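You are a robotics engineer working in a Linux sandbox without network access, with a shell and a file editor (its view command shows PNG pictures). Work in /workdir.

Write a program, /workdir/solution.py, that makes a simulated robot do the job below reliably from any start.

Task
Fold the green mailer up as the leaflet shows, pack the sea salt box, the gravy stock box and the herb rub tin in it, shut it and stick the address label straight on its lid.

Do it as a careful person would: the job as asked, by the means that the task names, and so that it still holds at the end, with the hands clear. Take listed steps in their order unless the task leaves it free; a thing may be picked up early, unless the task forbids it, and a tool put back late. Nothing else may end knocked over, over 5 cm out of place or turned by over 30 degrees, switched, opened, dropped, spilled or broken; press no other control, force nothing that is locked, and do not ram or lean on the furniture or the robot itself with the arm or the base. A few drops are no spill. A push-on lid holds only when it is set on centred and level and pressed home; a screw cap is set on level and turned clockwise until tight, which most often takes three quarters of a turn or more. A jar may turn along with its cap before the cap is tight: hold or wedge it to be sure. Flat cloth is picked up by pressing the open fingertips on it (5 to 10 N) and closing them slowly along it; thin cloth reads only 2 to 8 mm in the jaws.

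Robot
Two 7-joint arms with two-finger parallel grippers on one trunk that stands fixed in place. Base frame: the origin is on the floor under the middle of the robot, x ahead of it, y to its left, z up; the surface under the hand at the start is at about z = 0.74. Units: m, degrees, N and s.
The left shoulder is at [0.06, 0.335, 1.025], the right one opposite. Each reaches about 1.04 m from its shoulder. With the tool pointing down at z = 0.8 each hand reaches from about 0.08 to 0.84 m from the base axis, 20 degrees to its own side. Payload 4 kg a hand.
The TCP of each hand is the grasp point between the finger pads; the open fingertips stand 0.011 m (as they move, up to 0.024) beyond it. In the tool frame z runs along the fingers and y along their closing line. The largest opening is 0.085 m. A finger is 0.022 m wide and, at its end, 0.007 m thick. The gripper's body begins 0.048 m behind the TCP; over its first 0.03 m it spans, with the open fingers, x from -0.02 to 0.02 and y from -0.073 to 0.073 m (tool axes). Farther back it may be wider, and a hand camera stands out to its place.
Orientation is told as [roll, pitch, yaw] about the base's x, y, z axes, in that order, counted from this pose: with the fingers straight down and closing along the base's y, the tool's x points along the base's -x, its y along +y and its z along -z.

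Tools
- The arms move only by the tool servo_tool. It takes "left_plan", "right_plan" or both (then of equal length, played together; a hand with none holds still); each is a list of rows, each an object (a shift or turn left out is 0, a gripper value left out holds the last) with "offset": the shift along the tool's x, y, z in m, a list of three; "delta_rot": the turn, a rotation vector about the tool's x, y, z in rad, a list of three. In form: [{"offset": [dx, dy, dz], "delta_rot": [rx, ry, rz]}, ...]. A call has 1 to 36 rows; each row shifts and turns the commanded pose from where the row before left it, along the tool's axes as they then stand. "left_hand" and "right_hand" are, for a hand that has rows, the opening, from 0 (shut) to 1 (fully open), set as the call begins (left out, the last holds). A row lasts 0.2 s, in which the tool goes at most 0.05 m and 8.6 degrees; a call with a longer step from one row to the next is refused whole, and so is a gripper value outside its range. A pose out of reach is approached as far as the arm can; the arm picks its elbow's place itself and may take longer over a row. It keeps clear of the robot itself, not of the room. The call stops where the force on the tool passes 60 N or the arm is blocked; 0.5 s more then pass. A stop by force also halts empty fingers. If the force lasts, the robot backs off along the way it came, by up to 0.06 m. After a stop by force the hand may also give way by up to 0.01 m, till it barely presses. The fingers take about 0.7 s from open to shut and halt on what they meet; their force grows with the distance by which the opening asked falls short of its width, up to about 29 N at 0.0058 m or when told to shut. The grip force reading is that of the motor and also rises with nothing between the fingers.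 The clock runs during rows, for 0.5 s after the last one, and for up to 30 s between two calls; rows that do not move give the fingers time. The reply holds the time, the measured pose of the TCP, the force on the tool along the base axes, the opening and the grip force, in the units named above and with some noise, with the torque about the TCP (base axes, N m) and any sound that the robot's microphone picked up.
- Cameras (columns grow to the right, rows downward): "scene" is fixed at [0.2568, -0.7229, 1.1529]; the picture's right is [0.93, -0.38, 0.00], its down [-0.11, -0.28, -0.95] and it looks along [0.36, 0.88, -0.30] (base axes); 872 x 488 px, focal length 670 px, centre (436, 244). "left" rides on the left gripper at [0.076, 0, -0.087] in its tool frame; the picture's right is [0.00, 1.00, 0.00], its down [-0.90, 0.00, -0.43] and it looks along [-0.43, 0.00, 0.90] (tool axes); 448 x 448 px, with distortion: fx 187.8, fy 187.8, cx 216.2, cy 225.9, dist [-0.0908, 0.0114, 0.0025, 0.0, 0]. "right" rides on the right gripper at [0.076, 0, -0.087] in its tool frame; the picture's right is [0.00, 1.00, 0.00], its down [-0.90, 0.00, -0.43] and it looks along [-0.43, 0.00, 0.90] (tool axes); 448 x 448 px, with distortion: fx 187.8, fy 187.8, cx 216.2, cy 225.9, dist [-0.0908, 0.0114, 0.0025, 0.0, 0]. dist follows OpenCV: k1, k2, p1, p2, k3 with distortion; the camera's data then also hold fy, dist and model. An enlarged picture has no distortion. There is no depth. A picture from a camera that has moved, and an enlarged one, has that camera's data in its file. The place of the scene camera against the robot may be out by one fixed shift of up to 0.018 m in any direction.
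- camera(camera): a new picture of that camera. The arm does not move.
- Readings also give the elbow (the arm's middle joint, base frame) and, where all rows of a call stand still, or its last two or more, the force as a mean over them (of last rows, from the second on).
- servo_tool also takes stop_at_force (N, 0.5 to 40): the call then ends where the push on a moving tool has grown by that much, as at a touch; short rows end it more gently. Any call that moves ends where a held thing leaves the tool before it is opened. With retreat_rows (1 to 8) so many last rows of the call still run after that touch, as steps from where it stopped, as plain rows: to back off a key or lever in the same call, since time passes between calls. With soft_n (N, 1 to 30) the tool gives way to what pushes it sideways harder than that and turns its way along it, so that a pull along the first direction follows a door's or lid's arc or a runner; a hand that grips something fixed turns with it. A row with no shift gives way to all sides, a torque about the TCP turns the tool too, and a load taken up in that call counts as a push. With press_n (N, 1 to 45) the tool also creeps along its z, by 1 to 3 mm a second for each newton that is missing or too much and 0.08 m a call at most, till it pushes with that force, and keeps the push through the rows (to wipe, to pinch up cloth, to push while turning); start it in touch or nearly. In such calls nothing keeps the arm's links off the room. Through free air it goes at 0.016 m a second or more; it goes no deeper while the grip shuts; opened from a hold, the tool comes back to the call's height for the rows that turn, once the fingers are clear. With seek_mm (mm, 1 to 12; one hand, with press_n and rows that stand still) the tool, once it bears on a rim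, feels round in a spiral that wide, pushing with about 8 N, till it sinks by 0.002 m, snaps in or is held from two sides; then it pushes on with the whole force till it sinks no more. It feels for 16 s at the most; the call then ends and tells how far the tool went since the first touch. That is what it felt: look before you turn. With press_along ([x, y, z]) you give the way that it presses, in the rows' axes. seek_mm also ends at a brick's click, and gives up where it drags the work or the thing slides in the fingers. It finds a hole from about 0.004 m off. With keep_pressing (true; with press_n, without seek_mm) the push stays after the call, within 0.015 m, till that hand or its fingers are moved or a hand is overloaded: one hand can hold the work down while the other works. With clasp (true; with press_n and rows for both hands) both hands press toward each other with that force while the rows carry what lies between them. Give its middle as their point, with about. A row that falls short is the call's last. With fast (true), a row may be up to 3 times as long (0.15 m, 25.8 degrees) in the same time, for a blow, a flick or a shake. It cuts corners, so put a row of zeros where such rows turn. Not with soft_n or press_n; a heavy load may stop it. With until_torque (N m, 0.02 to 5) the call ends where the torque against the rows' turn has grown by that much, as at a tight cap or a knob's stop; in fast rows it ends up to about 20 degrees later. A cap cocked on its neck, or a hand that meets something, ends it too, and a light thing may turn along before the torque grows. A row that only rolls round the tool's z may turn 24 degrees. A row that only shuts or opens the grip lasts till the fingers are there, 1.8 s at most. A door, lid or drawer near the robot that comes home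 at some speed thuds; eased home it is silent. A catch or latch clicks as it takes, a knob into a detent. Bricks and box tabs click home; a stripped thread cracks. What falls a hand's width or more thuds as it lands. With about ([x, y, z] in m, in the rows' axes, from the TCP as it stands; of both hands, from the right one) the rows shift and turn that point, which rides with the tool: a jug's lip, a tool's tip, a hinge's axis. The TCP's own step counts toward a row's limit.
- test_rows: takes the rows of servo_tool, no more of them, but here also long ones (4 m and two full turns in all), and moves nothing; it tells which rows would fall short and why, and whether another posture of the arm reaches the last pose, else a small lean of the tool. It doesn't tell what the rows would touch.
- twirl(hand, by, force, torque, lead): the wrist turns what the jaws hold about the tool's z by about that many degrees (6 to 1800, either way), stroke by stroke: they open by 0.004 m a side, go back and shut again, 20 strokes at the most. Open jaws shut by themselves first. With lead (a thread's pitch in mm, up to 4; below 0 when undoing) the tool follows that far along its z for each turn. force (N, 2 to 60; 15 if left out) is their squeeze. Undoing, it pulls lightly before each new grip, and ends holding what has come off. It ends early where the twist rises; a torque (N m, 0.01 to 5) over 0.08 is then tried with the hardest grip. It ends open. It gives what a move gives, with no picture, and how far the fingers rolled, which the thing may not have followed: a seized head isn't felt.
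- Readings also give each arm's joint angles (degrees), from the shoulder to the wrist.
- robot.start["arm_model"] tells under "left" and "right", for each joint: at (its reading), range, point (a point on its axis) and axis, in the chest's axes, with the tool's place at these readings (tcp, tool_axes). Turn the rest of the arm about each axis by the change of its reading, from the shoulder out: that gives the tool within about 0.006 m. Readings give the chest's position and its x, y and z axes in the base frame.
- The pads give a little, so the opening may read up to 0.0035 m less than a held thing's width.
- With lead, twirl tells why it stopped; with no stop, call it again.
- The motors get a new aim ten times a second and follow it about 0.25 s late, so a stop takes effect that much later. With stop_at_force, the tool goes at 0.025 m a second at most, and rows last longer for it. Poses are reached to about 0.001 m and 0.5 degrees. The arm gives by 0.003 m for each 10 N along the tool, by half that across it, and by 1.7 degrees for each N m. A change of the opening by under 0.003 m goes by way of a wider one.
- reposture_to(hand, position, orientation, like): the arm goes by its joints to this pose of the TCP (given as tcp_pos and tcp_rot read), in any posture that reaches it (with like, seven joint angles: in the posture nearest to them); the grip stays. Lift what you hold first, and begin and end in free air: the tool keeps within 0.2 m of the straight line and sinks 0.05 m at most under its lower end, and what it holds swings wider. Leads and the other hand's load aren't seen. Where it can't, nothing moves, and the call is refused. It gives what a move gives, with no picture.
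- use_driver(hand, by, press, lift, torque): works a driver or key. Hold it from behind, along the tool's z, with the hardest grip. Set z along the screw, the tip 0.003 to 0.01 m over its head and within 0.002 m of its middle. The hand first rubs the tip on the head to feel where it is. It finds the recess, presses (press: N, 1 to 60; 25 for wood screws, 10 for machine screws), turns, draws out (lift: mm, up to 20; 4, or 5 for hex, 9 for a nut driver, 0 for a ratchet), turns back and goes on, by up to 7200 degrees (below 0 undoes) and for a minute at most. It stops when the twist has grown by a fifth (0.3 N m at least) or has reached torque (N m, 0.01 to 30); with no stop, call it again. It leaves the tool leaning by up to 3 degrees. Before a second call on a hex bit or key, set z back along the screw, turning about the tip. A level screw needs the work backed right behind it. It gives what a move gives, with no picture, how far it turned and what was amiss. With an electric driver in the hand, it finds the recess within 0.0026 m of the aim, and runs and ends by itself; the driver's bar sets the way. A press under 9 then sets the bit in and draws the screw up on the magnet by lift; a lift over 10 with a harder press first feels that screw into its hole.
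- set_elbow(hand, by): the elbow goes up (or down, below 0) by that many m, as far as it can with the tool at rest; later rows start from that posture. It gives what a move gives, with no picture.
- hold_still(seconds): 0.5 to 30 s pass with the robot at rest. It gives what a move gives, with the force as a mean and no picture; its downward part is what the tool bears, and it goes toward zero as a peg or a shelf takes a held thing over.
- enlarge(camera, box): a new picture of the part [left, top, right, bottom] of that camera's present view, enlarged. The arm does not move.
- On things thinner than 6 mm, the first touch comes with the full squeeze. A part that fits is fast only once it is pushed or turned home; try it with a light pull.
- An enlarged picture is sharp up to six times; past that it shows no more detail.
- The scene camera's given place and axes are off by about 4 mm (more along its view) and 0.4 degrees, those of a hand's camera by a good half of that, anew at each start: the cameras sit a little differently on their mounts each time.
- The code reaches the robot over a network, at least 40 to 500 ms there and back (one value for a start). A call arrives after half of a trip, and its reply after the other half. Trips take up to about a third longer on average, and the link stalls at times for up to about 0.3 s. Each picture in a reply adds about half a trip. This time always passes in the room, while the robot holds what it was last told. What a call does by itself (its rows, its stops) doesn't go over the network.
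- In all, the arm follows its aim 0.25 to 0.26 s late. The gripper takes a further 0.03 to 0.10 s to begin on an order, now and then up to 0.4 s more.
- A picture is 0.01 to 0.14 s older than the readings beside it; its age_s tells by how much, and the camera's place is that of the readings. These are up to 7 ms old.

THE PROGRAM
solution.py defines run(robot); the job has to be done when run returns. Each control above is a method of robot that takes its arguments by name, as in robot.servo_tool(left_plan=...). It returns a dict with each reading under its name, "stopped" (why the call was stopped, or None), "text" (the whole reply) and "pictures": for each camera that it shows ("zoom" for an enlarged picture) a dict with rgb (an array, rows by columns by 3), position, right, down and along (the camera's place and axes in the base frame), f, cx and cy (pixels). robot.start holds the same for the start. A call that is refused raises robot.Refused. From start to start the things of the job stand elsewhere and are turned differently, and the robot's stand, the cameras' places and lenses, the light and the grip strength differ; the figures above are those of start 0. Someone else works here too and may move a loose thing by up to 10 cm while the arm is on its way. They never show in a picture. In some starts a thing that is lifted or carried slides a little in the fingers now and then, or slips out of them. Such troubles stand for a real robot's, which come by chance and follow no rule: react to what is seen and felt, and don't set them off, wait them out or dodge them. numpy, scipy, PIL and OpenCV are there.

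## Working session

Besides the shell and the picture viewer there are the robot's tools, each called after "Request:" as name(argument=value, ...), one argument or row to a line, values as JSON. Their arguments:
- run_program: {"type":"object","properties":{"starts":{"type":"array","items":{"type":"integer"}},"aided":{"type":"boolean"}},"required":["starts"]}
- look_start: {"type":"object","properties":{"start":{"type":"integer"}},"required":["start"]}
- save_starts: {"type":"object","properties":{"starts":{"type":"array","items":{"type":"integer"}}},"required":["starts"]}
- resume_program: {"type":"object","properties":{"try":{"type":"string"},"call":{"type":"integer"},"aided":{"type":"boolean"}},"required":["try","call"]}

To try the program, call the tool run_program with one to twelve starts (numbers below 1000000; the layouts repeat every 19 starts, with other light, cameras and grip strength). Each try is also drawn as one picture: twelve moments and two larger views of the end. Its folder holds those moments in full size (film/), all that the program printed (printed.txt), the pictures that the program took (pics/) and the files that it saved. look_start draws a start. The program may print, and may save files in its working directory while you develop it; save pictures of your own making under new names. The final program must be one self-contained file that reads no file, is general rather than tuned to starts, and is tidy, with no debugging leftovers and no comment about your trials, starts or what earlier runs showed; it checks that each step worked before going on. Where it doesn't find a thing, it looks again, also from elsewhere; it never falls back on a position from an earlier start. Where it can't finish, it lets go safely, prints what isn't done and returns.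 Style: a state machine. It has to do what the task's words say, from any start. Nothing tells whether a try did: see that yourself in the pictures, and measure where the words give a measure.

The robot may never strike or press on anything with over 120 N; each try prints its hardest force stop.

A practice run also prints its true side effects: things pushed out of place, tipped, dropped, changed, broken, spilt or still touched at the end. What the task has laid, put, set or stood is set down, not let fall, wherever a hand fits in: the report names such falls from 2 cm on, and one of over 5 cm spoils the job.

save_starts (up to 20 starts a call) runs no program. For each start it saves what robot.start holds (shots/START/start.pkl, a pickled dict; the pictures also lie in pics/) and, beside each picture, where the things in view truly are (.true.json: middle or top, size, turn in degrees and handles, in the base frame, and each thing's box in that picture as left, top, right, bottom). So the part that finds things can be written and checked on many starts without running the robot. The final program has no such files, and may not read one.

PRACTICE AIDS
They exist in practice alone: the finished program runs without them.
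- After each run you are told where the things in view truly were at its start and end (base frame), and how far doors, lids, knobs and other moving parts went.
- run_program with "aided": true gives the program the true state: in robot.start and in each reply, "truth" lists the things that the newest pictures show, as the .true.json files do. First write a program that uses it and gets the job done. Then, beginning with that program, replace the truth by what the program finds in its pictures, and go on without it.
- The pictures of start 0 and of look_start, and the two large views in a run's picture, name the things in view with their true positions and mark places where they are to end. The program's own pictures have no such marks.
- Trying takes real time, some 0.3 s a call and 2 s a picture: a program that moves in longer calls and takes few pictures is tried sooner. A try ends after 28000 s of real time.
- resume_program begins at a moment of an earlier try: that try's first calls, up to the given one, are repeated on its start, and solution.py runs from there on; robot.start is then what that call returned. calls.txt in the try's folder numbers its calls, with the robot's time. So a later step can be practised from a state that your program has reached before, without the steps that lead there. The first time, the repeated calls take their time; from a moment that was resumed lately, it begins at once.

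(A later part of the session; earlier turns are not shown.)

```bash
cd /workdir && cat src/h_fold.py src/i_pack.py
```

```text
# ---------------------------------------------------------------------------- folding

class Crease:
    """A crease of the floor: where a point of the panel beyond it is when that is folded up."""

    def __init__(self, u, v):
        self.middle = vec(u, v, HINGE_W)
        self.outward = vec(np.sign(u), np.sign(v), 0)

    def swing(self, point, angle):
        """Where a point of the flat card goes."""
        axis = np.cross(self.outward, vec(0, 0, 1))
        return self.middle + turn(axis, angle) @ (vec(*point) - self.middle)

    def angle_of(self, point):
        """The fold at which the panel's outer face passes through a point."""
        out, up = (point - self.middle) @ self.outward, point[2] - HINGE_W
        return np.degrees(np.arctan2(up, out) + np.arcsin(HINGE_W / np.hypot(out, up)))


BACK, FRONT = Crease(0, HALF_WIDTH), Crease(0, -HALF_WIDTH)
LOCKED = {"wall": 90, "top": 81, "inner": 98, "front ear": 90, "back ear": 90}
WING_EDGE = vec(0.089, 0.240, 0), vec(0.153, 0.219, 0)


class Folder(Mover):
    """Folds the flat blank into a tray with its lid standing up."""

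    def pin(self, u, v, lean, force=22, opening=0.04):
        """Hold the flat card down with the left hand's fingertips."""
        arms, hand = self.arms, "left"
        aim = self.box.aim((u, v, CARD + 0.006), TO_LEFT, (-lean, 0))
        distance = np.linalg.norm(arms.tip(hand) - aim.point)
        if distance < 0.022 and arms.force(hand)[2] > force / 2:
            return
        up = pose_of(aim)[1][2]
        lowest = vec(-PAD_HALF_WIDTH * np.sign(up[0].round(3)), -(opening / 2 + PAD_THICKNESS) * np.sign(up[1].round(3)), 0)
        self.travel({hand: aim._replace(tip=fingertips(opening) + lowest)}, 0.02 if distance < 0.05 else 0.1, {hand: opening})
        arms.shift(hand, vec(0, 0, -0.012), step=0.005)
        for _ in range(3):
            missing = force - arms.force(hand)[2]
            if missing < 3:
                break
            arms.shift(hand, vec(0, 0, -missing / 3000), step=0.005)
        if self.locate() > 0.01 or missing > force / 3:
            raise Trouble("the card is not held down where it should be")

    def catch_edge(self, hand, crease, first, second, tilt, height):
        """Raise a flat edge a little by friction, then dip both fingers in behind it.

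        `first` and `second` are the fingers' places on the edge. Returns the hand's aim as a
        function of the fold, the squeeze on the edge, the lean and the lag of the second finger.
        """
        span = np.linalg.norm(second - first)
        along = (second - first) / span
        normal = np.cross(vec(0, 0, 1), along)
        order = np.sign(normal @ crease.outward)
        normal *= order
        opening = span - PAD_THICKNESS
        dip = span * sin(tilt)

        def at(angle, squeeze, lean, lag, depth=dip, finger=0):
            tip = fingertips(opening, -PAD_HALF_WIDTH, order * (finger - 0.5) * span) - vec(0, 0, depth)
            point = crease.swing((first, second)[finger] - normal * squeeze, angle) - vec(0, 0, 0.0005)
            return self.box.aim(point, heading(normal) + order * np.degrees(lag / span), along[:2] * lean, tip)

        def push():
            return self.arms.force(hand) @ self.box.axes @ normal

        arms = self.arms
        low = np.degrees((dip + 0.007) / ((second - crease.middle) @ crease.outward))
        self.travel({hand: at(0, -0.008, -1, 0.004, -0.005)}, height, {hand: opening})
        for force in (5.5, 7, 8):
            squeeze = 0.004
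            arms.go(hand, at(0, -0.007, -1, 0.004, 0.0017), at(0, squeeze, -1, 0.004, 0.0017),
                    *[at(0, squeeze, -1, 0.004, 0.0003)] * 4, step=0.004)
            for _ in range(4):
                self.note(f"pushed {squeeze:.4f}")
                if push() > force - 1 or squeeze > 0.013:
                    break
                squeeze += min(0.004, (force - push()) / 1400)
                arms.go(hand, *[at(0, squeeze, -1, 0.004, 0.0003)] * 4)
            arms.go(hand, at(low, squeeze, -1, 0.004, 0), at(low, squeeze, tilt, 0.004, 0),
                    at(low + 1, squeeze, tilt, -0.004, finger=1), at(low + 1, squeeze, 0, -0.005, finger=1),
                    *[at(low + 2, squeeze, 0, 0)] * 4, step=0.008)
            self.note("handed")
            if push() > 1.5:
                return at, squeeze
            arms.go(hand, at(low + 2, -0.01, 0, 0), at(0, -0.01, -1, 0.004, -0.005), step=0.015, grip=opening)
        raise Trouble("the card's edge could not be caught")

    def lift_back(self):
        """Crease the back wall: catch the far edge of the right wing and swing it upright."""
        arms = self.arms
        near, far = WING_EDGE
        at, squeeze = self.catch_edge("right", BACK, near + 0.15 * (far - near), near + 0.6 * (far - near), 25, 0.06)

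        def rising(a, squeeze):
            return at(a, squeeze, np.interp(a, [15, 45], [0, 25]), np.interp(a, [10, 20], [0, 0.003]))

        arms.go("right", *[rising(a, np.interp(a, [25, 60], [squeeze, 0.002])) for a in sweep(12, 96, 4)], step=0.015)
        self.note("raised")
        arms.go("right", *[rising(a, -0.001) for a in sweep(96, 32, 8)], step=0.025, grip=arms.opening("right") + 0.003)

    def before_front(self, a, radius, depth, lean):
        point = FRONT.swing((0.055, -HALF_WIDTH - radius, 0), a)
        return self.box.aim(point, TO_FRONT, (15, -lean), fingertips(0, -PAD_HALF_WIDTH) - vec(0, 0, depth))

    def behind_back(self, a, u, radius, lean):
        point = BACK.swing((u, HALF_WIDTH + radius, 0), a)
        return self.box.aim(point, TO_BACK, (lean, 0), fingertips(0, -PAD_HALF_WIDTH))

    def go_round(self, hand, v, camera, grip=0.0):
        """Take a hand round its own side of the mailer, to the front or to the back."""
        box, side = self.box, SIDE[hand]
        now = self.arms.aim(hand, fingertips())
        u0, v0, w0 = box.to_local(now.point)
        out = now._replace(point=box.to_base((max(0.23, side * u0) * side, v0, max(w0, 0.11))))
        self.arms.go(hand, now._replace(point=box.to_base((u0, v0, max(w0, 0.05)))), out,
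                     box.aim((side * 0.23, v, 0.11), camera), grip=grip)

    def lift_front(self):
        """Crease the front wall, whose edge stands out over the table's."""
        arms, at = self.arms, self.before_front
        self.go_round("right", -0.12, TO_FRONT)
        self.travel({"right": at(0, WALL + 0.008, 0.012, 20)}, 0.05)
        arms.go("right", at(0, WALL - 0.004, 0.012, 20), step=0.004)
        arms.go("right", *[at(a, WALL - np.interp(a, [15, 40], [0.004, 0.001]), 0.012, 20) for a in sweep(5, 75, 5)], step=0.008)
        self.note("raised")
        arms.go("right", *[at(a, WALL + 0.002, 0.012, 20) for a in sweep(75, 22, 10)], step=0.015)

    def set_front(self):
        at = self.before_front
        self.arms.go("right", *[at(a, WALL, 0.012, np.interp(a, [40, 100], [20, 5])) for a in sweep(22, 90, 6)], step=0.015)
        self.overfold("right", FRONT, lambda a: at(a, 0.064, 0, 5), 92, 155)
        self.arms.shift("right", self.box.axes @ vec(0, -0.07, 0.02), step=0.02)

    def set_back(self):
        arms, box = self.arms, self.box
        self.go_round("right", 0.2, TO_BACK)
        tip = fingertips(0, -PAD_HALF_WIDTH) - vec(0, 0, 0.018)

        def on_wing(a, clear=0.0):
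            return box.aim(BACK.swing((0.106, 0.234 + clear, 0), a), TO_BACK - 18, (27, -6), tip)

        arms.go("right", on_wing(22, 0.03), on_wing(25, 0.004), *[on_wing(a, -0.001) for a in sweep(30, 92, 5)], step=0.02)
        at = self.behind_back
        arms.go("right", at(97, 0.09, 0.155, 20), at(106, 0.05, 0.15, 10), at(112, 0.02, 0.11, 0), at(116, 0.02, 0.065, 0), step=0.02)
        self.overfold("right", BACK, lambda a: at(a, 0.02, 0.065, 0), 116, 161)
        arms.shift("right", box.axes @ vec(0.02, 0.14, 0.01), step=0.02)

    def overfold(self, hand, crease, behind, start, goal):
        """Press a wall far past upright, so that it springs back to about upright, and let it up."""
        arms = self.arms
        goal += 4 * self.failures
        asked, more = start, goal - start
        for _ in range(6):
            arms.go(hand, *[behind(a) for a in sweep(asked, asked + more, 4)[1:]], *[behind(asked + more)] * 4, step=0.01)
            asked += more
            reached = crease.angle_of(self.box.to_local(arms.tip(hand, behind(asked).tip)))
            self.note(f"asked {asked:.0f} reached {reached:.0f}", [hand])
            more = min(goal + 1 - reached, 6)
            if more < 2 or np.linalg.norm(arms.force(hand)) > 33:
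                break
        arms.go(hand, *[behind(a) for a in sweep(asked, 108, 8)], step=0.015)

    def fold_ear(self, hand, end):
        """Push an ear in, low down, till it nearly lies on its wall; `end` is 1 at the back, -1 in front."""
        box, side = self.box, SIDE[hand]
        radius = 0.046 if end > 0 else 0.042

        def at(a, radius=radius, w=0.016):
            normal = vec(sin(a), cos(a))
            gap = HINGE_W + np.abs(normal) @ (0.0045, PAD_HALF_WIDTH)
            u, v = vec(EAR_HINGE, HALF_WIDTH + 0.002) + radius * vec(cos(a), -sin(a)) + gap * normal
            return box.aim((side * u, end * v, w), TO_FRONT, (side * 48, end * np.interp(a, [-30, 0, 90, 170], [10, 0, 0, -16])))

        self.arms.go(hand, *[at(-30)._replace(point=box.to_base((side * u, end * 0.125, w))) for u, w in ((0.185, 0.08), (0.12, 0.016))])
        self.arms.go(hand, *[at(a) for a in sweep(-30, 170, 12)], step=0.012)
        self.note("pushed", [hand])
        self.arms.go(hand, *[at(a) for a in sweep(170, 80, 15)], step=0.015)
        self.arms.shift(hand, box.axes @ vec(side * 0.08, 0, 0.05))

    def lift_side(self, hand):
        """Crease a side wall: catch its free edge and swing it up against the ears."""
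        arms, side = self.arms, SIDE[hand]
        crease, end = Crease(side * HALF_LENGTH, 0), HALF_LENGTH + WALL + WALL_TOP + INNER_WALL
        at, squeeze = self.catch_edge(hand, crease, vec(side * end, 0, 0), vec(side * (end + TAB), -0.031, 0), 25, 0.06)
        arms.go(hand, *[at(a, np.interp(a, [20, 55, 100], [squeeze, 0.003, 0.006]), 0, 0) for a in sweep(12, 100, 4)], step=0.015)
        self.note("raised", [hand])

        def on_top(a, radius, lean):
            """The fingers on the inner wall, which is bent over the top crease by that angle."""
            u, w = vec(HALF_LENGTH, WALL + HINGE_W) + radius * vec(-sin(a), cos(a)) + HINGE_W * vec(cos(a), sin(a))
            return self.box.aim((side * u, -0.015, w), OUTWARD[hand], (side * lean, 0), fingertips(arms.opening(hand), -PAD_HALF_WIDTH))

        arms.go(hand, on_top(8, 0.06, 15), *[on_top(a, np.interp(a, [20, 50], [0.05, 0.042]), 30) for a in sweep(20, 115, 12)], step=0.012)
        self.note("creased", [hand])
        arms.go(hand, on_top(80, 0.05, 30), on_top(45, 0.06, 30), on_top(0, 0.065, 30), on_top(-45, 0.09, 20), on_top(-65, 0.13, 10),
                grip=arms.opening(hand) + 0.003, step=0.025)
        self.note("released", [hand])

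    def straighten_back(self, hand, goal):
        """Nudge the back wall upright by the lid's wing, so that its ears lie level."""
        arms, box, side = self.arms, self.box, SIDE[hand]

        def at(a, u=0.115):
            return box.aim(BACK.swing((side * u, HALF_WIDTH + 0.15, 0), a), OUTWARD[hand], (side * 20, 25), fingertips(0, y=side * PAD_THICKNESS))

        arms.go(hand, box.aim((side * 0.23, 0, 0.12), OUTWARD[hand], (side * 20, 0)), at(60, 0.23), at(60), grip=0)
        arms.go(hand, *[at(a) for a in sweep(60, goal, 5)], step=0.015)
        self.note("back", [hand])
        arms.go(hand, at(70), at(65, 0.23), box.aim((side * 0.26, 0, 0.1), OUTWARD[hand]))

    def roll_side(self, hand):
        """Roll the inner wall over the ears with one finger while the other keeps the outer wall up."""
        arms, box, side = self.arms, self.box, SIDE[hand]

        def outer(w, opening, lean=0, gap=0.001):
            tip = fingertips(opening, y=-side * opening / 2)
            return box.aim((side * (HALF_LENGTH + HINGE_W + gap), -0.004, w), TO_FRONT, (side * lean, 0), tip)

        arms.go(hand, outer(0.1, 0.055, 20, 0.15), outer(0.066, 0.055, 40, 0.1), grip=0.055)
        arms.go(hand, outer(0.062, 0.055, 40, 0.05), outer(0.06, 0.055, 40), step=0.012)
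        self.note("up", [hand])
        for w, opening, lean in ((0.056, 0.055, 22), (0.05, 0.045, 10), (0.044, 0.035, 0), (0.028, 0.026, 0)):
            arms.go(hand, *[outer(w, opening, lean)] * 2, grip=opening, step=0.006)
            self.note(f"{w}", [hand])
        arms.sounds.clear()
        arms.go(hand, *[outer(0.027, 0.015, gap=0)] * 6, grip=0.0)
        self.note("squeezed", [hand])
        if not 0.007 < arms.opening(hand) < 0.021:
            raise Trouble("the inner wall did not roll in")
        for lean in (0, -9, 10, -10, 12, -12):
            arms.go(hand, *[outer(0.028, arms.opening(hand), lean, 0)] * 3)
            self.note(f"rock{lean}", [hand])
            if arms.sounds.count("click") >= 2:
                break
        arms.stay(hand, 3, grip=0.03)
        arms.go(hand, outer(0.035, 0.03, gap=0.008), outer(0.1, 0.03, gap=0.008))
        self.note("done", [hand])

    def withdraw(self, hand):
        """Take a hand up and out to its own side of the mailer."""
        now = self.arms.aim(hand, fingertips())
        u, v, w = self.box.to_local(now.point)
        rest = self.box.aim((SIDE[hand] * 0.24, -0.02, 0.11), TO_FRONT)
        if np.linalg.norm(now.point - rest.point) > 0.02:
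            if self.arms.opening(hand) < 0.01 and abs(u) < HALF_LENGTH:
                self.arms.stay(hand, 2, grip=0.03)
            w = max(w, 0.11)
            self.arms.go(hand, now._replace(point=self.box.to_base((u, v, w))),
                         now._replace(point=self.box.to_base((SIDE[hand] * max(0.24, abs(u)), v, w))),
                         rest, grip=self.arms.opening(hand) + 0.003)
        if self.arms.twisted(hand):
            self.change_posture(hand, UPRIGHT)
            self.arms.go(hand, rest)

    def hold_front(self, hand):
        """Pinch the front wall, bring it upright and bear down on it."""
        arms = self.arms

        def at(v, w):
            return self.box.aim((SIDE[hand] * 0.052, v, w), OUTWARD[hand])

        if np.linalg.norm(arms.tip(hand) - at(-HALF_WIDTH, 0.045).point) < 0.015 and arms.opening(hand) < 0.008:
            return
        for other in HANDS:
            self.withdraw(other)
        arms.go(hand, self.box.aim((SIDE[hand] * 0.22, -0.07, 0.11), OUTWARD[hand]), at(-0.071, 0.1), grip=0.05)
        if self.locate() > 0.012:
            raise Trouble("the mailer has moved")
        arms.settle(hand)
        arms.go(hand, at(-0.07, 0.05), at(-HALF_WIDTH, 0.047), step=0.015)
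        arms.stay(hand, 3, grip=0.0)
        arms.shift(hand, vec(0, 0, -0.007), step=0.004)
        self.note("holding")
        if not 0.001 < arms.opening(hand) < 0.008:
            raise Trouble("the front wall is not in the hand")
        self.fix({"front": 90})
        self.locate()

    def crease_back(self):
        self.pin(-0.05, -0.028, 20)
        self.expect({"back": (45, 8), "lid": (3, 4), "right wing": (3, 4), "tuck": (0, 2)})
        self.lift_back()
        self.locate()
        self.require("back", 25)

    def crease_front(self):
        self.pin(-0.05, 0.005, 20)
        self.expect({"front": (35, 8)})
        self.lift_front()
        self.locate()
        self.require("front", 18)

    def stand_wall(self, wall):
        self.pin(-0.218, 0, 25, 26, 0.075)
        self.expect({wall: (90, 6), f"left {wall} ear": (-30, 8), f"right {wall} ear": (-30, 8)})
        self.set_front() if wall == "front" else self.set_back()
        self.go_round("right", 0.12, TO_FRONT)
        self.locate()
        self.require(wall, 86 if wall == "back" and not self.failures else 72, 108)

    def fold_ears(self, hand):
        if hand == "right":
            self.pin(-0.218, 0, 25, 26, 0.075)
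        else:
            self.hold_front("right")
        ears = {f"{hand} back ear": 1, f"{hand} front ear": -1}
        self.go_round(hand, 0.12, TO_FRONT)
        for ear, end in ears.items():
            if self.folds[ear] < 65:
                wall = "back" if end > 0 else "front"
                self.expect({ear: (85, 4)} | ({wall: (78, 8)} if self.fold_spreads[wall] else {}))
                self.fold_ear(hand, end)
        self.locate()
        for ear in ears:
            self.require(ear, 65)

    def upright_back(self, hand):
        for goal in (94, 98):
            if self.folds["back"] < 86:
                self.expect({"back": (89, 4)})
                self.straighten_back(hand, goal)
                self.locate()

    def raise_side(self, hand):
        self.hold_front(OTHER[hand])
        self.upright_back(hand)
        self.expect({f"{hand} wall": (50, 10), f"{hand} top": (45, 10), f"{hand} inner": (15, 10)})
        self.lift_side(hand)
        self.locate()
        self.require(f"{hand} wall", 25)

    def lock_side(self, hand):
        self.hold_front(OTHER[hand])
        self.upright_back(hand)
        self.withdraw(hand)
        self.expect({f"{hand} wall": (55, 10), f"{hand} top": (45, 10), f"{hand} inner": (65, 15)})
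        self.roll_side(hand)
        if self.arms.sounds.count("click") < 2:
            raise Trouble(f"the tabs of the {hand} side did not click home")
        self.fix({f"{hand} {part}": angle for part, angle in LOCKED.items()})
        self.withdraw(hand)
        self.locate()



# ---------------------------------------------------------------------------- packing

class Packer(Folder):
    """Sets the goods side by side on the mailer's floor."""

    def beside_box(self, lean=0, tip=None):
        return self.box.aim((-0.28, -0.03, 0.12), TO_FRONT, (0, -lean), tip)

    def put_in(self, good, lean):
        arms, tip = self.arms, fingertips(good.width)
        u, v = good.place

        def at(w, v=v, u=u):
            return self.box.aim((u, v - good.hold_at, w + CARD), TO_FRONT, (0, -lean), tip)

        arms.go("left", self.beside_box(lean, tip), at(0.115, -0.02, -0.17))
        self.locate()
        arms.go("left", at(0.115, -0.02), at(0.083, 0))
        arms.settle("left")
        arms.go("left", at(0.05), step=0.02)
        self.set_down(good, at)
        if good.push_to is not None:
            side = np.sign(good.push_to)

            def behind(u, w, clear=0.0):
                return self.box.aim((u - side * (good.width / 2 + PAD_THICKNESS + clear), v, w), TO_FRONT, (side * -4, -lean))

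            arms.go("left", *[behind(u, 0.04, 0.008)] * 3, grip=0.0, step=0.015)
            if not arms.go("left", behind(u, 0.016, 0.006), step=0.005, stop_at_force=5):
                arms.go("left", behind(good.push_to, 0.016), step=0.005, stop_at_force=5)
            self.note("pushed", ["left"])
            arms.shift("left", self.box.axes @ vec(-side * 0.006, 0, 0.014))
        arms.go("left", at(0.068, 0), at(0.115, -0.02))

    def is_inside(self, good):
        """Look into the mailer from above for a good."""
        self.arms.go("left", *[self.box.aim((0, -0.02, 0.12), TO_FRONT)] * 2, grip=FULL_OPENING)
        views = self.look()
        self.locate(views)
        chart = self.table.chart
        floor = chart.paint([MAILER.outlines(state_of(self.box, self.folds.values()))[0]])
        shown = floor * (chart.votes(views[:1], good.shape.colour, self.z + CARD + good.height) > 0)
        area = cv2.morphologyEx(shown, cv2.MORPH_OPEN, np.ones((3, 3))).sum() * chart.cell ** 2
        self.note(f"area {area * 1e4:.0f}", [])
        self.arms.go("left", self.beside_box())
        return area > 0.6 * good.width * good.height

    def pack(self, good):
        for hand in HANDS:
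            if abs(self.box.to_local(self.arms.tip(hand))[0]) < 0.2:
                self.withdraw(hand)
        if self.failures and self.is_inside(good):
            return
        self.arms.go("left", self.beside_box())
        grasp = self.pick(good, self.packing_leans(good))
        if not grasp:
            self.park(good, self.box.to_base(FINGER_ROOM))
            grasp = self.pick(good, self.packing_leans(good))
        if not grasp:
            raise Trouble(f"the {good.name} cannot be taken so that it goes in")
        self.put_in(good, grasp.lean)
        if not self.is_inside(good):
            raise Trouble(f"the {good.name} is not in the mailer")
```

```bash
cd /workdir && cat src/j_shut.py src/k_label.py
```

```text
# ---------------------------------------------------------------------------- shutting

LID_HINGE = vec(0, 0.062, WALL + HINGE_W)
RIM = 0.0765


def ray(angle):
    """A direction across the mailer: 0 is toward the back, 90 up and 180 toward the front."""
    return vec(0, cos(angle), sin(angle))


def on_lid(lid, along, above=0.0):
    """A point of the lid, where that points along the ray `lid`."""
    return LID_HINGE + along * ray(lid) + above * ray(lid - 90)


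def on_tuck(lid, tuck, along, above=0.0):
    """A point of the tuck flap, where that is folded by the angle `tuck`."""
    return on_lid(lid, LID) + along * ray(lid + tuck) + above * ray(lid + tuck - 90)


class Shutter(Packer):
    """Folds the lid's wings and tuck flap and shuts the lid."""

    def lid_angle(self):
        return self.folds["back"] + self.folds["lid"]

    def bear_down(self, hand, force, stiffness):
        """Lower a hand that is on the mailer till it presses with that force; tells how far it went."""
        total = 0
        for _ in range(4):
            missing = force - self.arms.force(hand)[2]
            if missing < 0.25 * force:
                return total
            aim = self.arms.aim(hand)
            drop = min(missing / stiffness, 0.006)
            self.arms.go(hand, *[aim._replace(point=aim.point - vec(0, 0, drop))] * 3)
            total += drop
        raise Trouble("the mailer could not be held down")

    def hold_rim(self, hand, camera, lean):
        """Hold the mailer down by the top of a side wall."""
        arms, side = self.arms, SIDE[hand]
        up = pose_of(self.box.aim((0, 0, 0), camera, (side * lean, 0)))[1][2]
        tip = fingertips(0, *-np.sign(up[:2].round(2)) * (PAD_HALF_WIDTH, PAD_THICKNESS))

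        def at(out, up):
            return self.box.aim((side * (0.0945 + out), -0.03, RIM + up), camera, (side * lean, 0), tip)

        arms.go(hand, at(0.12, 0.04), at(0, 0.008), grip=0.0)
        arms.settle(hand)
        arms.go(hand, at(0, 0.003), *[at(0, -0.003)] * 3, step=0.005)
        self.bear_down(hand, 16, 2200)
        self.note("rim held")

    def leave_rim(self, hand):
        self.arms.shift(hand, vec(0, 0, 0.02), step=0.012)
        self.arms.shift(hand, self.box.axes @ vec(SIDE[hand] * 0.12, 0, 0.03))

    def tuck_hold(self, hand, lid, tuck, out=0.0, sag=0.0):
        """The aim of a level hand that holds the end of the tuck flap."""
        side = SIDE[hand]
        point = on_tuck(lid, tuck, 0.032) + vec(side * (0.062 + out), 0, 0) - sag * ray(lid)
        return self.box.aim(point, 90 - side * (180 - lid - tuck), (side * 90, 0))

    def take_tuck(self, hand, lid, tuck, opening):
        arms = self.arms
        arms.go(hand, self.tuck_hold(hand, lid, tuck, 0.11), self.tuck_hold(hand, lid, tuck, 0.04), grip=opening)
        arms.settle(hand)
        arms.go(hand, self.tuck_hold(hand, lid, tuck), step=0.02)
        arms.stay(hand, 3, grip=0.0)
        self.note("tuck taken")
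        if not 0.001 < arms.opening(hand) < 0.008:
            raise Trouble("the tuck flap is not in the hand")

    def leave_tuck(self, hand):
        self.arms.stay(hand, 2, grip=0.022)
        self.arms.shift(hand, self.box.axes @ vec(SIDE[hand] * 0.12, 0, 0))

    def fold_wing(self, hand, lid):
        """Push a wing round till it nearly lies on the lid."""
        arms, box, side = self.arms, self.box, SIDE[hand]
        outward, inward = vec(side, 0, 0), ray(lid + 90)

        def at(a, radius=0.05):
            normal = sin(a) * outward - cos(a) * inward
            point = on_lid(lid, 0.062) + WING_HINGE * outward + radius * (cos(a) * outward + sin(a) * inward)
            point += (HINGE_W + PAD_HALF_WIDTH * abs(cos(a))) * normal
            return box.aim(point, TO_BACK, (side * 80, np.interp(a, [0, 90, 170], [10, 0, -16])))

        arms.go(hand, at(-15, 0.14), at(-30, 0.06), grip=0.0)
        arms.settle(hand)
        arms.go(hand, *[at(a) for a in sweep(-25, 172, 12)], step=0.012)
        self.note("wing pushed")
        arms.go(hand, *[at(a) for a in sweep(172, 70, 15)], at(70)._replace(point=at(70).point + box.axes @ outward * 0.1), step=0.02)
        self.note("wing folded")

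    def fold_flaps(self):
        arms = self.arms
        self.hold_rim("right", TO_FRONT, 25)
        if self.locate() > 0.01:
            raise Trouble("the mailer has moved")
        self.change_posture("left", LEVEL)
        self.take_tuck("left", self.lid_angle(), self.folds["tuck"], 0.075)
        creasing = [self.tuck_hold("left", 90, f, sag=0.002) for f in sweep(self.folds["tuck"], 115, 8)]
        self.expect({"tuck": (55, 5), "lid": (90 - self.folds["back"], 4), "left wing": (87, 6), "right wing": (87, 6)})
        arms.go("left", *creasing)
        self.note("rolled")
        arms.go("left", *[self.tuck_hold("left", 90, f) for f in sweep(115, 55, 8)])
        self.bear_down("left", 9, 1500)
        self.leave_rim("right")
        self.change_posture("right", LEVEL)
        self.note("borne")
        self.fold_wing("right", 90)
        self.take_tuck("right", 90, 55, 0.022)
        self.bear_down("right", 9, 1500)
        self.leave_tuck("left")
        self.note("swapped")
        self.fold_wing("left", 90)
        self.locate(held=True)
        for hand in HANDS:
            self.require(hand + " wing", 72)

    def astride(self, lid, tuck, clear=0.0):
        """The right hand with one fingertip on the lid and one on the tuck flap, and its opening."""
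        back = on_lid(lid, LID - 0.048, HINGE_W + clear)
        front = on_tuck(lid, tuck, np.interp(tuck, [62, 110], [0.036, 0.025]), HINGE_W + clear)
        opening = np.linalg.norm(back - front)
        lean = np.degrees(np.arctan2(front[2] - back[2], back[1] - front[1]))
        return self.box.aim((back + front) / 2, TO_RIGHT, (0, lean), fingertips(opening)), opening

    def shut_lid(self):
        arms, box = self.arms, self.box
        self.hold_rim("left", 25, 82)
        start = 90
        if arms.opening("right") > 0.01:
            start = min(self.lid_angle(), 145)
            self.take_tuck("right", start, self.folds["tuck"], 0.05)
        self.expect({"lid": (90, 3), "back": (90, 2), "tuck": (88, 2), "left wing": (90, 1), "right wing": (90, 1)})
        arms.go("right", *[self.tuck_hold("right", a, np.interp(a, [90, 145], [55, 65])) for a in sweep(start, 145, 3)], step=0.012)
        self.note("lid 145")
        arms.go("right", *[self.tuck_hold("right", a, 62) for a in sweep(145, 120, 5)], step=0.02)
        self.leave_tuck("right")
        self.note("let go")
        self.change_posture("right", UPRIGHT)
        aim, opening = self.astride(138, 62, 0.004)

        def nearing(lid, along):
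            return aim._replace(point=aim.point + box.axes @ (on_lid(lid, along) - on_lid(138, LID - 0.048)))

        arms.go("right", box.aim((0.15, 0, 0.28), TO_RIGHT), nearing(105, LID + 0.04), grip=opening)
        arms.settle("right")
        arms.go("right", *[nearing(a, np.interp(a, [108, 138], [LID - 0.012, LID - 0.048])) for a in sweep(108, 138, 4)], step=0.012)
        self.note("astride")
        for tuck in (78, 94, 110):
            aim, opening = self.astride(138, tuck)
            arms.go("right", aim, aim, grip=opening)
        self.note("tucked")
        arms.go("right", *[self.astride(a, 110)[0] for a in sweep(138, 165, 2)], step=0.005)
        self.note("lid 165")

        def pressing(lid, lean):
            tip = fingertips(0.075, y=-0.075 / 2)
            return box.aim(on_lid(lid, LID - 0.048, HINGE_W), TO_RIGHT, (0, lean), tip)

        arms.go("right", pressing(165, -15), pressing(165, -5), grip=0.075, step=0.008)
        self.note("opened")
        arms.go("right", *[pressing(a, 0) for a in sweep(165, 184, 2.5)], *[pressing(184, 0)] * 2, step=0.005)
        self.note("lid 184", ["right"])
        arms.shift("right", vec(0, 0, 0.06), step=0.012)
        arms.shift("right", box.axes @ vec(0.2, 0, 0))
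        self.leave_rim("left")
        self.locate()
        self.require("lid", 85)


# ---------------------------------------------------------------------------- the label

LABEL_THIRD = 2 * LABEL_HALF / 3
LABEL_PLACE = vec(0.027, 0.003, 0.074)
LAYING_TILT = 22
# Where the label has to hang over its place, and how, for it to land there.
HANGING, HANGING_TURN, HANGING_SLOPES = (0.005, -0.002, 0.028), 2, (26, 10)
APPROACH = (0.05, -0.04, 0.03), (0, -0.025, 0)
LIFT = (-0.005, 0, 0.04), (0, -0.02, 0.1)


def label_hold(label, slant, offset=(0, 0, 0), tilt=0):
    """The aim of a level hand that pinches the label's front right corner, which peels off most easily.

    The hand comes from the front at a slant of 0 and from the right at 90; `tilt` raises its side.
    """
    bend, pinch = vec(1, -1, 0) * LABEL_THIRD / 2, vec(0.026 + 0.004 * cos(slant), -0.037, 0)
    raised = turn(label.axes[:, 1], -tilt)
    axes = raised @ pose_of(label.aim((0, 0, 0), slant, 90 * vec(sin(slant), -cos(slant))))[1]
    tip = label.to_base(bend + offset) + raised @ label.axes @ (pinch - bend)
    return aim_of((tip - axes @ fingertips(), axes), fingertips())


def label_place(box):
    return Frame(*box.to_base(LABEL_PLACE), box.yaw)


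class Labeller(Shutter):
    """Peels the label off its feeder and sticks it on the lid."""

    def label_plan(self):
        """A slant at which the right hand reaches both the label and the lid, and where the mailer has to be for it."""
        room, plans = self.table.room(self.feeder()), []
        for slant, dx, dy in product(range(40, 86, 5), np.arange(0, 0.2, 0.02), np.arange(0, 0.15, 0.03)):
            box = Frame(*self.box.origin + (dx, dy, 0), WORK_YAW if dx or dy else self.box.yaw)
            aims = [label_hold(self.label, slant, offset) for offset in ((0, 0, 0), *APPROACH, *LIFT)]
            aims += [label_hold(label_place(box), slant, (0, 0, w), LAYING_TILT) for w in (0, 0.09)]
            wrists = np.array([wrist_of(aim) for aim in aims])
            reach = np.linalg.norm(wrists - SHOULDER["right"], axis=1)
            crowding = 0.02 - self.table.chart.read(room, box.to_base(patch(-0.15, 0.15, -0.06, 0.06))).min()
            lack = max(0, reach.max() - 0.7, 0.275 - reach.min(), 0.22 - wrists[:, 0].min(), crowding)
            plans.append((50 * lack + np.hypot(dx, dy) + 0.05 * bool(dx or dy) + 0.001 * abs(slant - 80), slant, box))
        return min(plans, key=lambda plan: plan[0])[1:]

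    def label_at(self, frame, views, raised=(0, 0), spread=(0.003, 0.003, 0.001, 2, 0, 0)):
        """The label's state close to a frame, or None if it is not there."""
        state, _, share = LABEL.fit(state_of(frame, raised), vec(*spread), views)
        self.note(f"label {share:.2f} {mm(frame.to_local(state[:3]))} {state[3] - frame.yaw:.1f}", [])
        return state if share > GOOD_MATCH else None

    def sight_label(self, views):
        """Find the label on its feeder."""
        label = self.find_label(views, self.near(self.label))
        if not label:
            label = next(filter(None, (self.find_label(views, self.work_area()) for views in self.overlook())), None)
        self.seen(LABEL, label)
        if not label:
            raise Trouble("the label is not to be seen on its feeder")
        self.label = label

    def ready_box(self):
        """Slide the shut mailer to where the label can be laid on it."""
        for _ in range(4):
            views = next(self.overlook(1))
            self.locate(views)
            self.sight_label(views)
            self.slant, goal = self.label_plan()
            if np.linalg.norm(goal.origin - self.box.origin) < 0.001:
                return
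            first, last = state_of(self.box), state_of(Frame(*goal.origin + (0.01, 0, 0), goal.yaw))
            self.slide([frame_of(first + (last - first) * share) for share in np.linspace(0, 1, 9)], HALF_LENGTH + HINGE_W, 0, 0.05)
        raise Trouble("the mailer could not be brought within reach of the label")

    def peel_label(self):
        arms = self.arms

        def at(offset=(0, 0, 0)):
            return label_hold(self.label, self.slant, offset)

        watching = BASE.aim(self.label.origin + (-0.04, 0.2, 0.12), 90, (0, 30))
        self.travel({"left": watching, "right": self.label.aim((0, -0.06, 0.08), self.slant)}, 0.2, dict.fromkeys(HANDS, FULL_OPENING))
        self.sight_label(self.look())
        arms.go("right", at((0.06, -0.06, 0.06)), *map(at, APPROACH), grip=0.016)
        state = self.label_at(self.label, self.look(("left", "scene")))
        if state is None or np.linalg.norm(state[:3] - self.label.origin) > 0.005:
            raise Trouble("the label has moved")
        arms.settle("right")
        arms.go("right", at(), step=0.015)
        arms.stay("right", 4, grip=0.0)
        self.note("pinched")
        if arms.opening("right") > 0.003:
            raise Trouble("the fingers did not close on the label")
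        arms.go("right", *[at((0, 0, 0.01))] * 3, step=0.002)
        self.note("lifted")
        if arms.force("right")[2] < -4:
            arms.go("right", at(), step=0.003)
            raise Trouble("the label does not peel off")
        arms.go("right", *map(at, LIFT), step=0.012)
        self.note("peeled")
        state = self.label_at(self.label, self.look(("left", "scene")))
        if state is not None and np.linalg.norm(state[:3] - self.label.origin) < 0.005:
            raise Trouble("the label is still on its feeder")

    def hanging_label(self, wanted):
        """The state of the label as it hangs from the hand over the lid."""
        views = self.look(("left", "scene"))
        spread, fits = vec(0.008, 0.008, 0.004, 6, 4, 4), []
        for u, v, turned in product((0, -0.012, 0.012), (0, -0.012, 0.012), (0, -12, 12)):
            fits.append(LABEL.fit(vec(*wanted.to_base((u, v, 0)), wanted.yaw + turned, *HANGING_SLOPES), spread, views))
            if fits[-1][2] > 0.75:
                break
        state, _, share = max(fits, key=lambda fit: fit[2])
        self.hanging(state, share, wanted)
        if share < GOOD_MATCH:
            raise Trouble("the label is not seen hanging from the hand")
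        return state

    def lay_label(self):
        arms = self.arms

        def at(w):
            return label_hold(laid, self.slant, (0, 0, w), LAYING_TILT)

        def pressing(u, v, w, lean=(-40, 10)):
            return place.aim((u, v, w), TO_BACK, lean)

        laid = place = label_place(self.box)
        arms.go("left", place.aim((-0.12, 0, 0.11), TO_LEFT, (-15, 0)))
        arms.go("right", at(0.09))
        arms.settle("right")
        self.locate()
        laid = place = label_place(self.box)
        wanted = Frame(*place.to_base(HANGING), place.yaw + HANGING_TURN)
        for _ in range(3):
            arms.go("right", at(0.04), at(0.04), step=0.01)
            state = self.hanging_label(wanted)
            off, turned = (wanted.origin - state[:3]) * (1, 1, 0), wrap(wanted.yaw - state[3], 90)
            laid = Frame(*laid.origin + off, laid.yaw + turned)
            if np.linalg.norm(off) < 0.004 and abs(turned) < 3:
                break
        arms.go("right", at(0.035))
        arms.go("right", at(0.003), at(0.003), step=0.008)
        self.note("laid")
        arms.go("left", pressing(-0.06, 0, 0.08), pressing(0, 0.003, 0.015), grip=0.0)
        arms.settle("left")
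        arms.go("left", *[pressing(0, 0.003, -0.003)] * 2, step=0.005)
        self.bear_down("left", 10, 2000)
        arms.stay("right", 4, grip=0.008)
        back = vec(*-pose_of(at(0))[1][:2, 2], 0.2)
        arms.shift("right", 0.036 * back, step=0.004)
        self.note("let go")
        arms.shift("right", 0.05 * back + (0, 0, 0.07))
        arms.shift("left", vec(0, 0, 0.012), step=0.008)

    def press_label(self):
        """Press the label down all over and see that it lies straight on the lid."""
        arms, place = self.arms, label_place(self.box)
        spots = [(0, 0), (0, 1), (-1, 1), (-1, 0), (-1, -1), (0, -1), (1, -1), (1, 0), (1, 1)]
        arms.go("left", place.aim((0, 0, 0.02), TO_BACK), grip=0.0)
        arms.settle("left")
        for u, v in LABEL_THIRD * np.array(spots):
            arms.go("left", *[place.aim((u, v, w), TO_BACK) for w in (0.012, -0.003, -0.003)], step=0.01)
            self.note("pressed", ["left"])
            arms.go("left", place.aim((u, v, 0.012), TO_BACK), step=0.01)
        views = next(self.overlook(1))
        self.locate(views)
        place = label_place(self.box)
        state, _, share = LABEL.fit(state_of(place, (0, 0)), vec(0.006, 0.006, 0.002, 4, 0, 0), views)
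        self.final(state, share, place)
        if share < GOOD_MATCH or abs(state[3] - place.yaw) > 8:
            print("The label is not seen lying straight on the lid.")
```

```bash
cd /workdir && cat src/l_job.py dev.py ed.py dry.py
```

```text
# ---------------------------------------------------------------------------- the job

MOST_FAILURES = 3


class Job(Labeller):
    """The state machine: a state is a step, which ends in its successor or in another try."""

    def __init__(self, robot):
        super().__init__(robot)
        self.failures = 0
        self.states = {
            "find the things": self.survey,
            "slide the blank to the table's edge": self.place_blank,
            "crease the back wall": self.crease_back,
            "crease the front wall": self.crease_front,
            "stand the front wall up": partial(self.stand_wall, "front"),
            "stand the back wall up": partial(self.stand_wall, "back"),
            "fold the right ears in": partial(self.fold_ears, "right"),
            "fold the left ears in": partial(self.fold_ears, "left"),
            "raise the left side": partial(self.raise_side, "left"),
            "lock the left side": partial(self.lock_side, "left"),
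            "raise the right side": partial(self.raise_side, "right"),
            "lock the right side": partial(self.lock_side, "right"),
            **{f"pack the {good.name}": partial(self.pack, good) for good in GOODS},
            "fold the lid's flaps": self.fold_flaps,
            "shut the lid": self.shut_lid,
            "bring the mailer within reach of the label": self.ready_box,
            "peel the label": self.peel_label,
            "lay the label on the lid": self.lay_label,
            "press the label down": self.press_label,
        }

    def find_all(self, views, first_time):
        """Find every thing, the mailer still flat; tells whether all were there."""
        self.box = self.find_blank(views, calibrate=first_time)
        if not self.box:
            return False
        if first_time:
            blank = MAILER.outlines(state_of(self.box, self.folds.values()))
            self.table = Table([view for view in views if view.camera in HANDS], self.z, blank)
        self.places = {good.name: self.find_good(good, views, self.work_area()) for good in GOODS}
        self.label = self.find_label(views, self.work_area())
        if not (self.label and all(self.places.values())):
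            return False
        self.table.forget(self.label.to_base((0, 0.03, 0)), 0.14)
        for place in self.places.values():
            self.table.forget(place.origin, 0.062)
        return True

    def survey(self):
        at_start = [View(camera, self.robot.start["pictures"][camera], self.mounts[camera]) for camera in HANDS if not self.failures]
        for hand in HANDS:
            self.arms.reposture(hand, VANTAGES[0][hand], UPRIGHT)
        for views in islice(self.overlook(), 1, None):
            if self.find_all(at_start + views, True):
                self.feel_table()
                self.box = self.find_blank(at_start + views, calibrate=True) or self.box
                return
        raise Trouble("not all things are to be seen")

    def place_blank(self):
        for attempt in range(7):
            if (attempt or self.failures) and not any(self.find_all(views, False) for views in self.overlook(1)):
                raise Trouble("not all things are to be seen")
            goal = self.work_place()
            off = self.box.origin - goal.origin
            there = abs(off[0]) < 0.006 and abs(off[1]) < 0.012 and abs(wrap(self.box.yaw - goal.yaw)) < 2.5
            route = [self.box] if there else self.route_to(goal)
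            swept = [frame.to_base(np.vstack([OUTLINE, CLASP_POINTS])) for frame in route]
            keep_out = np.vstack(swept + [route[-1].to_base(FINGER_ROOM)])
            self.planned(goal, route)
            for good in GOODS:
                if np.linalg.norm((keep_out - self.places[good.name].origin)[:, :2], axis=1).min() < (0.038 if there else 0.045):
                    self.stand_aside()
                    self.park(good, keep_out)
            if there:
                return
            self.slide(route, EAR_END, CLASP_V, 0.0003)
        raise Trouble("the blank does not go where it is wanted")

    def let_go(self):
        """Set down what is carried, and draw both hands back the way they point and out to the sides."""
        arms = self.arms
        if arms.load:
            arms.load = None
            arms.shift("left", vec(0, 0, self.z - arms.tip("left")[2]), step=0.005, stop_at_force=3)
        for hand in ("right", "left"):
            if self.box and arms.tip(hand)[2] < self.z + 0.27:
                arms.stay(hand, 3, grip=min(arms.opening(hand) + 0.015, FULL_OPENING))
                arms.shift(hand, -0.07 * arms.pose(hand)[1][:, 2], step=0.015)
                now = arms.aim(hand)
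                u, v, w = self.box.to_local(now.point)
                if abs(wrap(self.box.yaw - WORK_YAW)) < 45:
                    u = SIDE[hand] * max(0.28, SIDE[hand] * u)
                arms.go(hand, now._replace(point=now.point + (0, 0, max(0, 0.11 - w))), now._replace(point=self.box.to_base((u, v, max(w, 0.13)))))
                arms.go(hand, BASE.aim(self.box.to_base((u, -0.02, 0.15)), 150))

    def run(self):
        names = list(self.states)
        state = names[0]
        while state:
            try:
                self.entering(state)
                self.states[state]()
                state, self.failures = dict(zip(names, names[1:])).get(state), 0
            except (Trouble, self.robot.Refused) as trouble:
                print(f"Could not {state}: {trouble}.")
                self.failed(trouble)
                self.failures += 1
                try:
                    self.let_go()
                    if names.index(state) > 1:
                        self.locate()
                except (Trouble, self.robot.Refused) as trouble:
                    print(f"While letting go: {trouble}.")
                if self.failures == MOST_FAILURES:
                    print("Not done: " + "; ".join(names[names.index(state):]) + ".")
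                    return
        print("The mailer is folded, packed, shut and labelled.")


def run(robot):
    Job(robot).run()
# ---- dev shim
import builtins,time,json,pickle,sys,types
T0=time.time();_st=open('locates.pkl','wb')
_m=sys.modules['devpick']=types.ModuleType('devpick')
for _c in (Frame,Table,Chart): _c.__module__='devpick';setattr(_m,_c.__name__,_c)
np.set_printoptions(precision=4,suppress=True,linewidth=220)
_jt=open('joints.txt','w');_log=open('log.txt','w');_tr=open('truth.jsonl','w')
def log(*a): builtins.print(*a,file=_log,flush=True)
SHORT={'back wall':'B','front wall':'F','lid':'L','tuck flap':'T','left back ear':'lbe','left front ear':'lfe','right back ear':'rbe','right front ear':'rfe','left outer wall':'lo','left wall top':'lt','left inner wall':'li','right outer wall':'ro','right wall top':'rt','right inner wall':'ri','left lid wing':'lw','right lid wing':'rw'}
LOOK=False;HIDE=();STOP=None;RESUME=None;CHEAT=False
class Spy:
    def __init__(s,robot): s.r=robot;s.start=robot.start;s.Refused=robot.Refused;s.T={};s.fresh=set();s.n=0;s.tag='';s.see(robot.start);s.sc=(robot.start.get('pictures') or {}).get('scene')
    def see(s,r):
        if r.get('truth'): s.fresh=set();_tr.write(json.dumps([s.n,s.tag,r['truth']],default=lambda a:np.asarray(a).tolist())+'\n');_tr.flush()
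        for t in r.get('truth') or []:
            n=t['name'].replace('green mailer ','');s.T[n]=t;s.fresh.add(n)
    def __getattr__(s,name):
        def f(**kw):
            r=getattr(s.r,name)(**kw);s.n+=1;s.see(r)
            if name not in('camera','enlarge'): builtins.print(s.n,name[:5],*[str(np.round(r[h+'_joint angles']).astype(int).tolist()).replace(' ','')+f" {r[h+'_elbow'][2]:.2f}" for h in HANDS],s.tag,file=_jt,flush=True)
            if name not in('camera','enlarge'):
                extra=[l for l in r['text'].split('\n') if not l.startswith(('clock','left_','right_','chest','left joints allow','right joints allow','truth')) and 'as much as was asked' not in l]
                if extra: log('   >>',s.n,' | '.join(extra)[:260])
            return r
        return f
TRUE={'back':'back wall','front':'front wall','tuck':'tuck flap','lid':'lid'}
for h in HANDS: TRUE.update({h+' wall':h+' outer wall',h+' top':h+' wall top',h+' inner':h+' inner wall',h+' wing':h+' lid wing',h+' front ear':h+' front ear',h+' back ear':h+' back ear'})
def mm(x): return str((np.asarray(x)*1e3).round().astype(int).tolist()).replace(' ','')
class Stop(Exception): pass
class Dev(Job):
    def look(s,cameras=CAMERAS):
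        sp=s.robot;got=set();out=[]
        for c in cameras: out+=Job.look(s,(c,));got|=sp.fresh
        sp.fresh=got;return out
    def dump(s,tag):
        pickle.dump(dict(tag=tag,n=s.robot.n,reading={k:v for k,v in s.arms.reading.items() if k.startswith(HANDS)},**{k:v for k,v in s.__dict__.items() if k not in('robot','arms','states','table')}),_st);_st.flush()
    def locate(s,views=None,held=False):
        views=views or s.look();s.dump('held' if held else 'locate');return Job.locate(s,views,held)
    def checked(s,state,doubt,share,tries):
        sp=s.robot;m=sp.T.get('green mailer');o=f"  loc #{sp.n} s{share:.2f} n{tries}"
        if not m: log(o,mm(state[:2]),f'{state[3]:.1f}',*[f"{SHORT[TRUE[c]]}{a:.0f}" for c,a in zip(CREASES,state[4:]) if abs(a)>1.5]);return state,doubt,share
        e=state[:2]-m['centre'][:2];ey=wrap(state[3]-m['yaw']);bad=np.linalg.norm(e)>.004 or abs(ey)>2 or share<GOOD_MATCH
        o+=f" e{mm(e)},{ey:.1f}{'' if 'green mailer' in sp.fresh else '~'} moved{mm(s.box.to_local(m['centre'])[:2])}"
        for k,c in enumerate(CREASES):
            t=sp.T.get(TRUE[c]);f=TRUE[c] in sp.fresh
            if t and f and (abs(t['now']-state[4+k])>5 or c in s.unfolded): o+=f" {SHORT[TRUE[c]]}{state[4+k]:.0f}/{t['now']:.0f}"
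            elif c in s.unfolded: o+=f" {SHORT[TRUE[c]]}{state[4+k]:.0f}/?"
            if t and f and abs(t['now']-state[4+k])>10: o+='!'
        if bad and CHEAT and 'green mailer' in sp.fresh: state[:2]=m['centre'][:2];state[3]=m['yaw'];share=1;o+=' FALLBACK'
        log(o+' BAD'*bool(bad));return state,doubt,share
    def seen(s,g,f):
        sp=s.robot;n='address label' if g is LABEL else g.name;t=sp.T.get(n)
        log(f"  saw {n[:5]} #{sp.n}",f and (mm(f.origin),round(f.yaw),'box',mm(s.box.to_local(f.origin)[:2])),t and f and ('e',mm(f.origin[:2]-t['centre'][:2]),round(wrap(f.yaw-t['yaw'],180),1)),t and not f and (t['centre'],n in sp.fresh))
    def hanging(s,state,share,place):
        sp=s.robot;t=sp.T.get('address label');s.dump('hanging')
        log('  hanging',sp.n,mm(place.to_local(state[:3])),(state[3:]-(place.yaw,0,0)).round(1),f's{share:.2f}',t and (mm(place.to_local(t['centre'])),round(t['yaw']-place.yaw),t['tilt']))
    def final(s,state,share,place):
        t=s.robot.T.get('address label');log('  final label',mm(place.to_local(state[:3])),f'{state[3]-place.yaw:.1f} s{share:.2f}',t and (mm(place.to_local(t['centre'])),round(t['yaw']-place.yaw),t['tilt'],mm(vec(*t['foot_top_z'])-place.origin[2])))
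    def planned(s,goal,route): log(f'  plan z{s.z:.4f} at',mm(s.box.origin[:2]),round(s.box.yaw,1),'goal',mm(goal.origin[:2]),len(route))
    skip=()
    def entering(s,state):
        if state in s.skip: return
        s.robot.tag=state;log(f"== {state} #{s.robot.n} t{s.arms.reading['clock']:.0f} real{time.time()-T0:.0f}")
        pickle.dump({k:v for k,v in s.__dict__.items() if k not in('robot','arms','states')}|{'commanded':s.arms.commanded},open(f'state_{s.robot.n}.pkl','wb'))
        if state==STOP: raise Stop
    def resume(s,run,n,state):
        d=pickle.load(open(f'/workdir/runs/{run}/state_{n}.pkl','rb'));s.arms.commanded=d.pop('commanded');s.__dict__.update(d);s.robot.n=n;s.failures=0
        names=list(s.states);s.first=state=[x for x in names if x.startswith(state)][0]
        for x in names[:names.index(state)]: s.states[x]=lambda:None
        s.skip=names[:names.index(state)]
    def failed(s,t):
        log('TROUBLE',t)
        if s.box: s.note('at',joints=True,look=True);s.snap()
    def note(s,tag,hands=HANDS,joints=False,look=False):
        sp=s.robot;look=look or LOOK
        if look: sp.camera(camera='scene')
        m=sp.T.get('green mailer');out=[f"   {tag} #{sp.n}"]
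        for h in hands:
            out.append(f"{h[0]}{mm(s.box.to_local(s.arms.tip(h)))} F{(s.arms.force(h)@s.box.axes).round().astype(int).tolist()} o{s.arms.opening(h)*1e3:.0f}".replace(', ',','))
            if joints: out.append(str(np.round(s.arms.reading[h+'_joint angles']).astype(int).tolist()).replace(' ',''))
        if m and look:
            out.append(f"box{mm(s.box.to_local(m['centre']))} y{m['yaw']-s.box.yaw:.0f} t{m['tilt']}")
            out.append(' '.join(f"{v}{'=' if k in sp.fresh else '~'}{sp.T[k]['now']:.0f}" for k,v in SHORT.items() if k in sp.T and v not in HIDE and abs(sp.T[k]['now'])>1.5))
        log(*out)
    def snap(s,P=(0,0,.06),size=.25):
        sp=s.robot
        if sp.sc is None: sp.sc=sp.camera(camera='scene')['pictures']['scene']
        c=sp.sc;d=s.box.to_base(P)-c['position'];z=d@c['along'];u=c['f']*(d@c['right'])/z+c['cx'];v=c['f']*(d@c['down'])/z+c['cy'];w=size*c['f']/z;h=w*488/872
        sp.enlarge(camera='scene',box=[int(max(0,u-w)),int(max(0,v-h)),int(min(872,u+w)),int(min(488,v+h))])
def run(robot):
    j=Dev(Spy(robot))
    if RESUME: j.resume(*RESUME)
    try: j.run()
    except Stop: log('stopped')
def sub(f,a,b,n=1):
    import glob
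    f=glob.glob('/workdir/src/'+f+'*')[0];s=open(f).read();assert s.count(a)>=1,(f,a);assert n==0 or s.count(a)==1,('many',f,a);open(f,'w').write(s.replace(a,b))
def between(f,a,z,b):
    "replace from a up to (not including) z"
    import glob
    f=glob.glob('/workdir/src/'+f+'*')[0];s=open(f).read();i=s.index(a);k=s.index(z,i) if z else len(s);open(f,'w').write(s[:i]+b+s[k:])
"""kinematic dry run: finds crashes and reach problems"""
import sys,os,glob,json,pickle
os.makedirs('/tmp/dry',exist_ok=True);os.chdir('/tmp/dry')
exec(open('/workdir/vlib.py').read())
src=open('/workdir/solution.py').read().replace('raise Trouble(','TR(').replace('push() > 1.5','True')
def TR(m): pass
exec(src)
st=int(sys.argv[1]);D=load(f'062_start{st}')
class Fake:
    Refused=KeyError
    def __init__(s):
        s.start=pickle.load(open(f'/workdir/shots/{st}/start.pkl','rb'));s.r={k:v for k,v in s.start.items() if k!='pictures'};s.r.update(stopped=None,text='');s.pics=[d for d in D if d[0]];s.k=0
    def camera(s,camera):
        c=[d for d in s.pics if d[1]==camera];d=c[0]
        if len(c)>1: s.pics.remove(d)
        return dict(s.r,pictures={camera:d[2]},truth=list(d[4].values()))
    def enlarge(s,**k): return s.r
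    def reposture_to(s,hand,position,orientation,like=0): s.r[hand+'_tcp_pos']=position;s.r[hand+'_tcp_rot']=orientation;return dict(s.r)
    def servo_tool(s,**k):
        for h in HANDS:
            p=vec(*s.r[h+'_tcp_pos']);A=Rotation.from_euler('xyz',s.r[h+'_tcp_rot'],degrees=True).as_matrix()@FINGERS_DOWN
            for row in k.get(h+'_plan',[]): p=p+A@row['offset'];A=A@Rotation.from_rotvec(row['delta_rot']).as_matrix()
            s.r[h+'_tcp_pos']=p;s.r[h+'_tcp_rot']=Rotation.from_matrix(A@FINGERS_DOWN).as_euler('xyz',degrees=True)
            if h+'_hand' in k: s.r[h+'_opening']=k[h+'_hand']*.085
        s.r['clock']+=.7+.2*len(k.get('left_plan') or k['right_plan']);return dict(s.r)
import warnings;warnings.simplefilter('ignore')
class X(Dev):
    def label_at(s,f,*a): return state_of(f,(0,0))
    def locate(s,views=None,held=False):
        if not hasattr(s,'once'): s.once=1;s.expect({'back':(0,3)});b=s.box;Dev.locate(s);s.box=b
        s.unfolded={};return 0
    def feel_table(s): Dev.feel_table(s);s.z=.74
    def find_all(s,v,first): return Dev.find_all(s,v,first) if first else True
    def find_good(s,g,*a): return s.places.get(g.name) or Dev.find_good(s,g,*a)
    def find_label(s,*a): return s.label or Dev.find_label(s,*a)
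    def pick(s,*a):
        g=Dev.pick(s,*a);s.arms.load=None;return g
j=X(Spy(Fake()));j.run();j.let_go()
print(''.join(l for l in open('log.txt') if l.startswith(('==','  plan'))).replace('\n',' ')[:1500],j.slant,j.box.origin)
```

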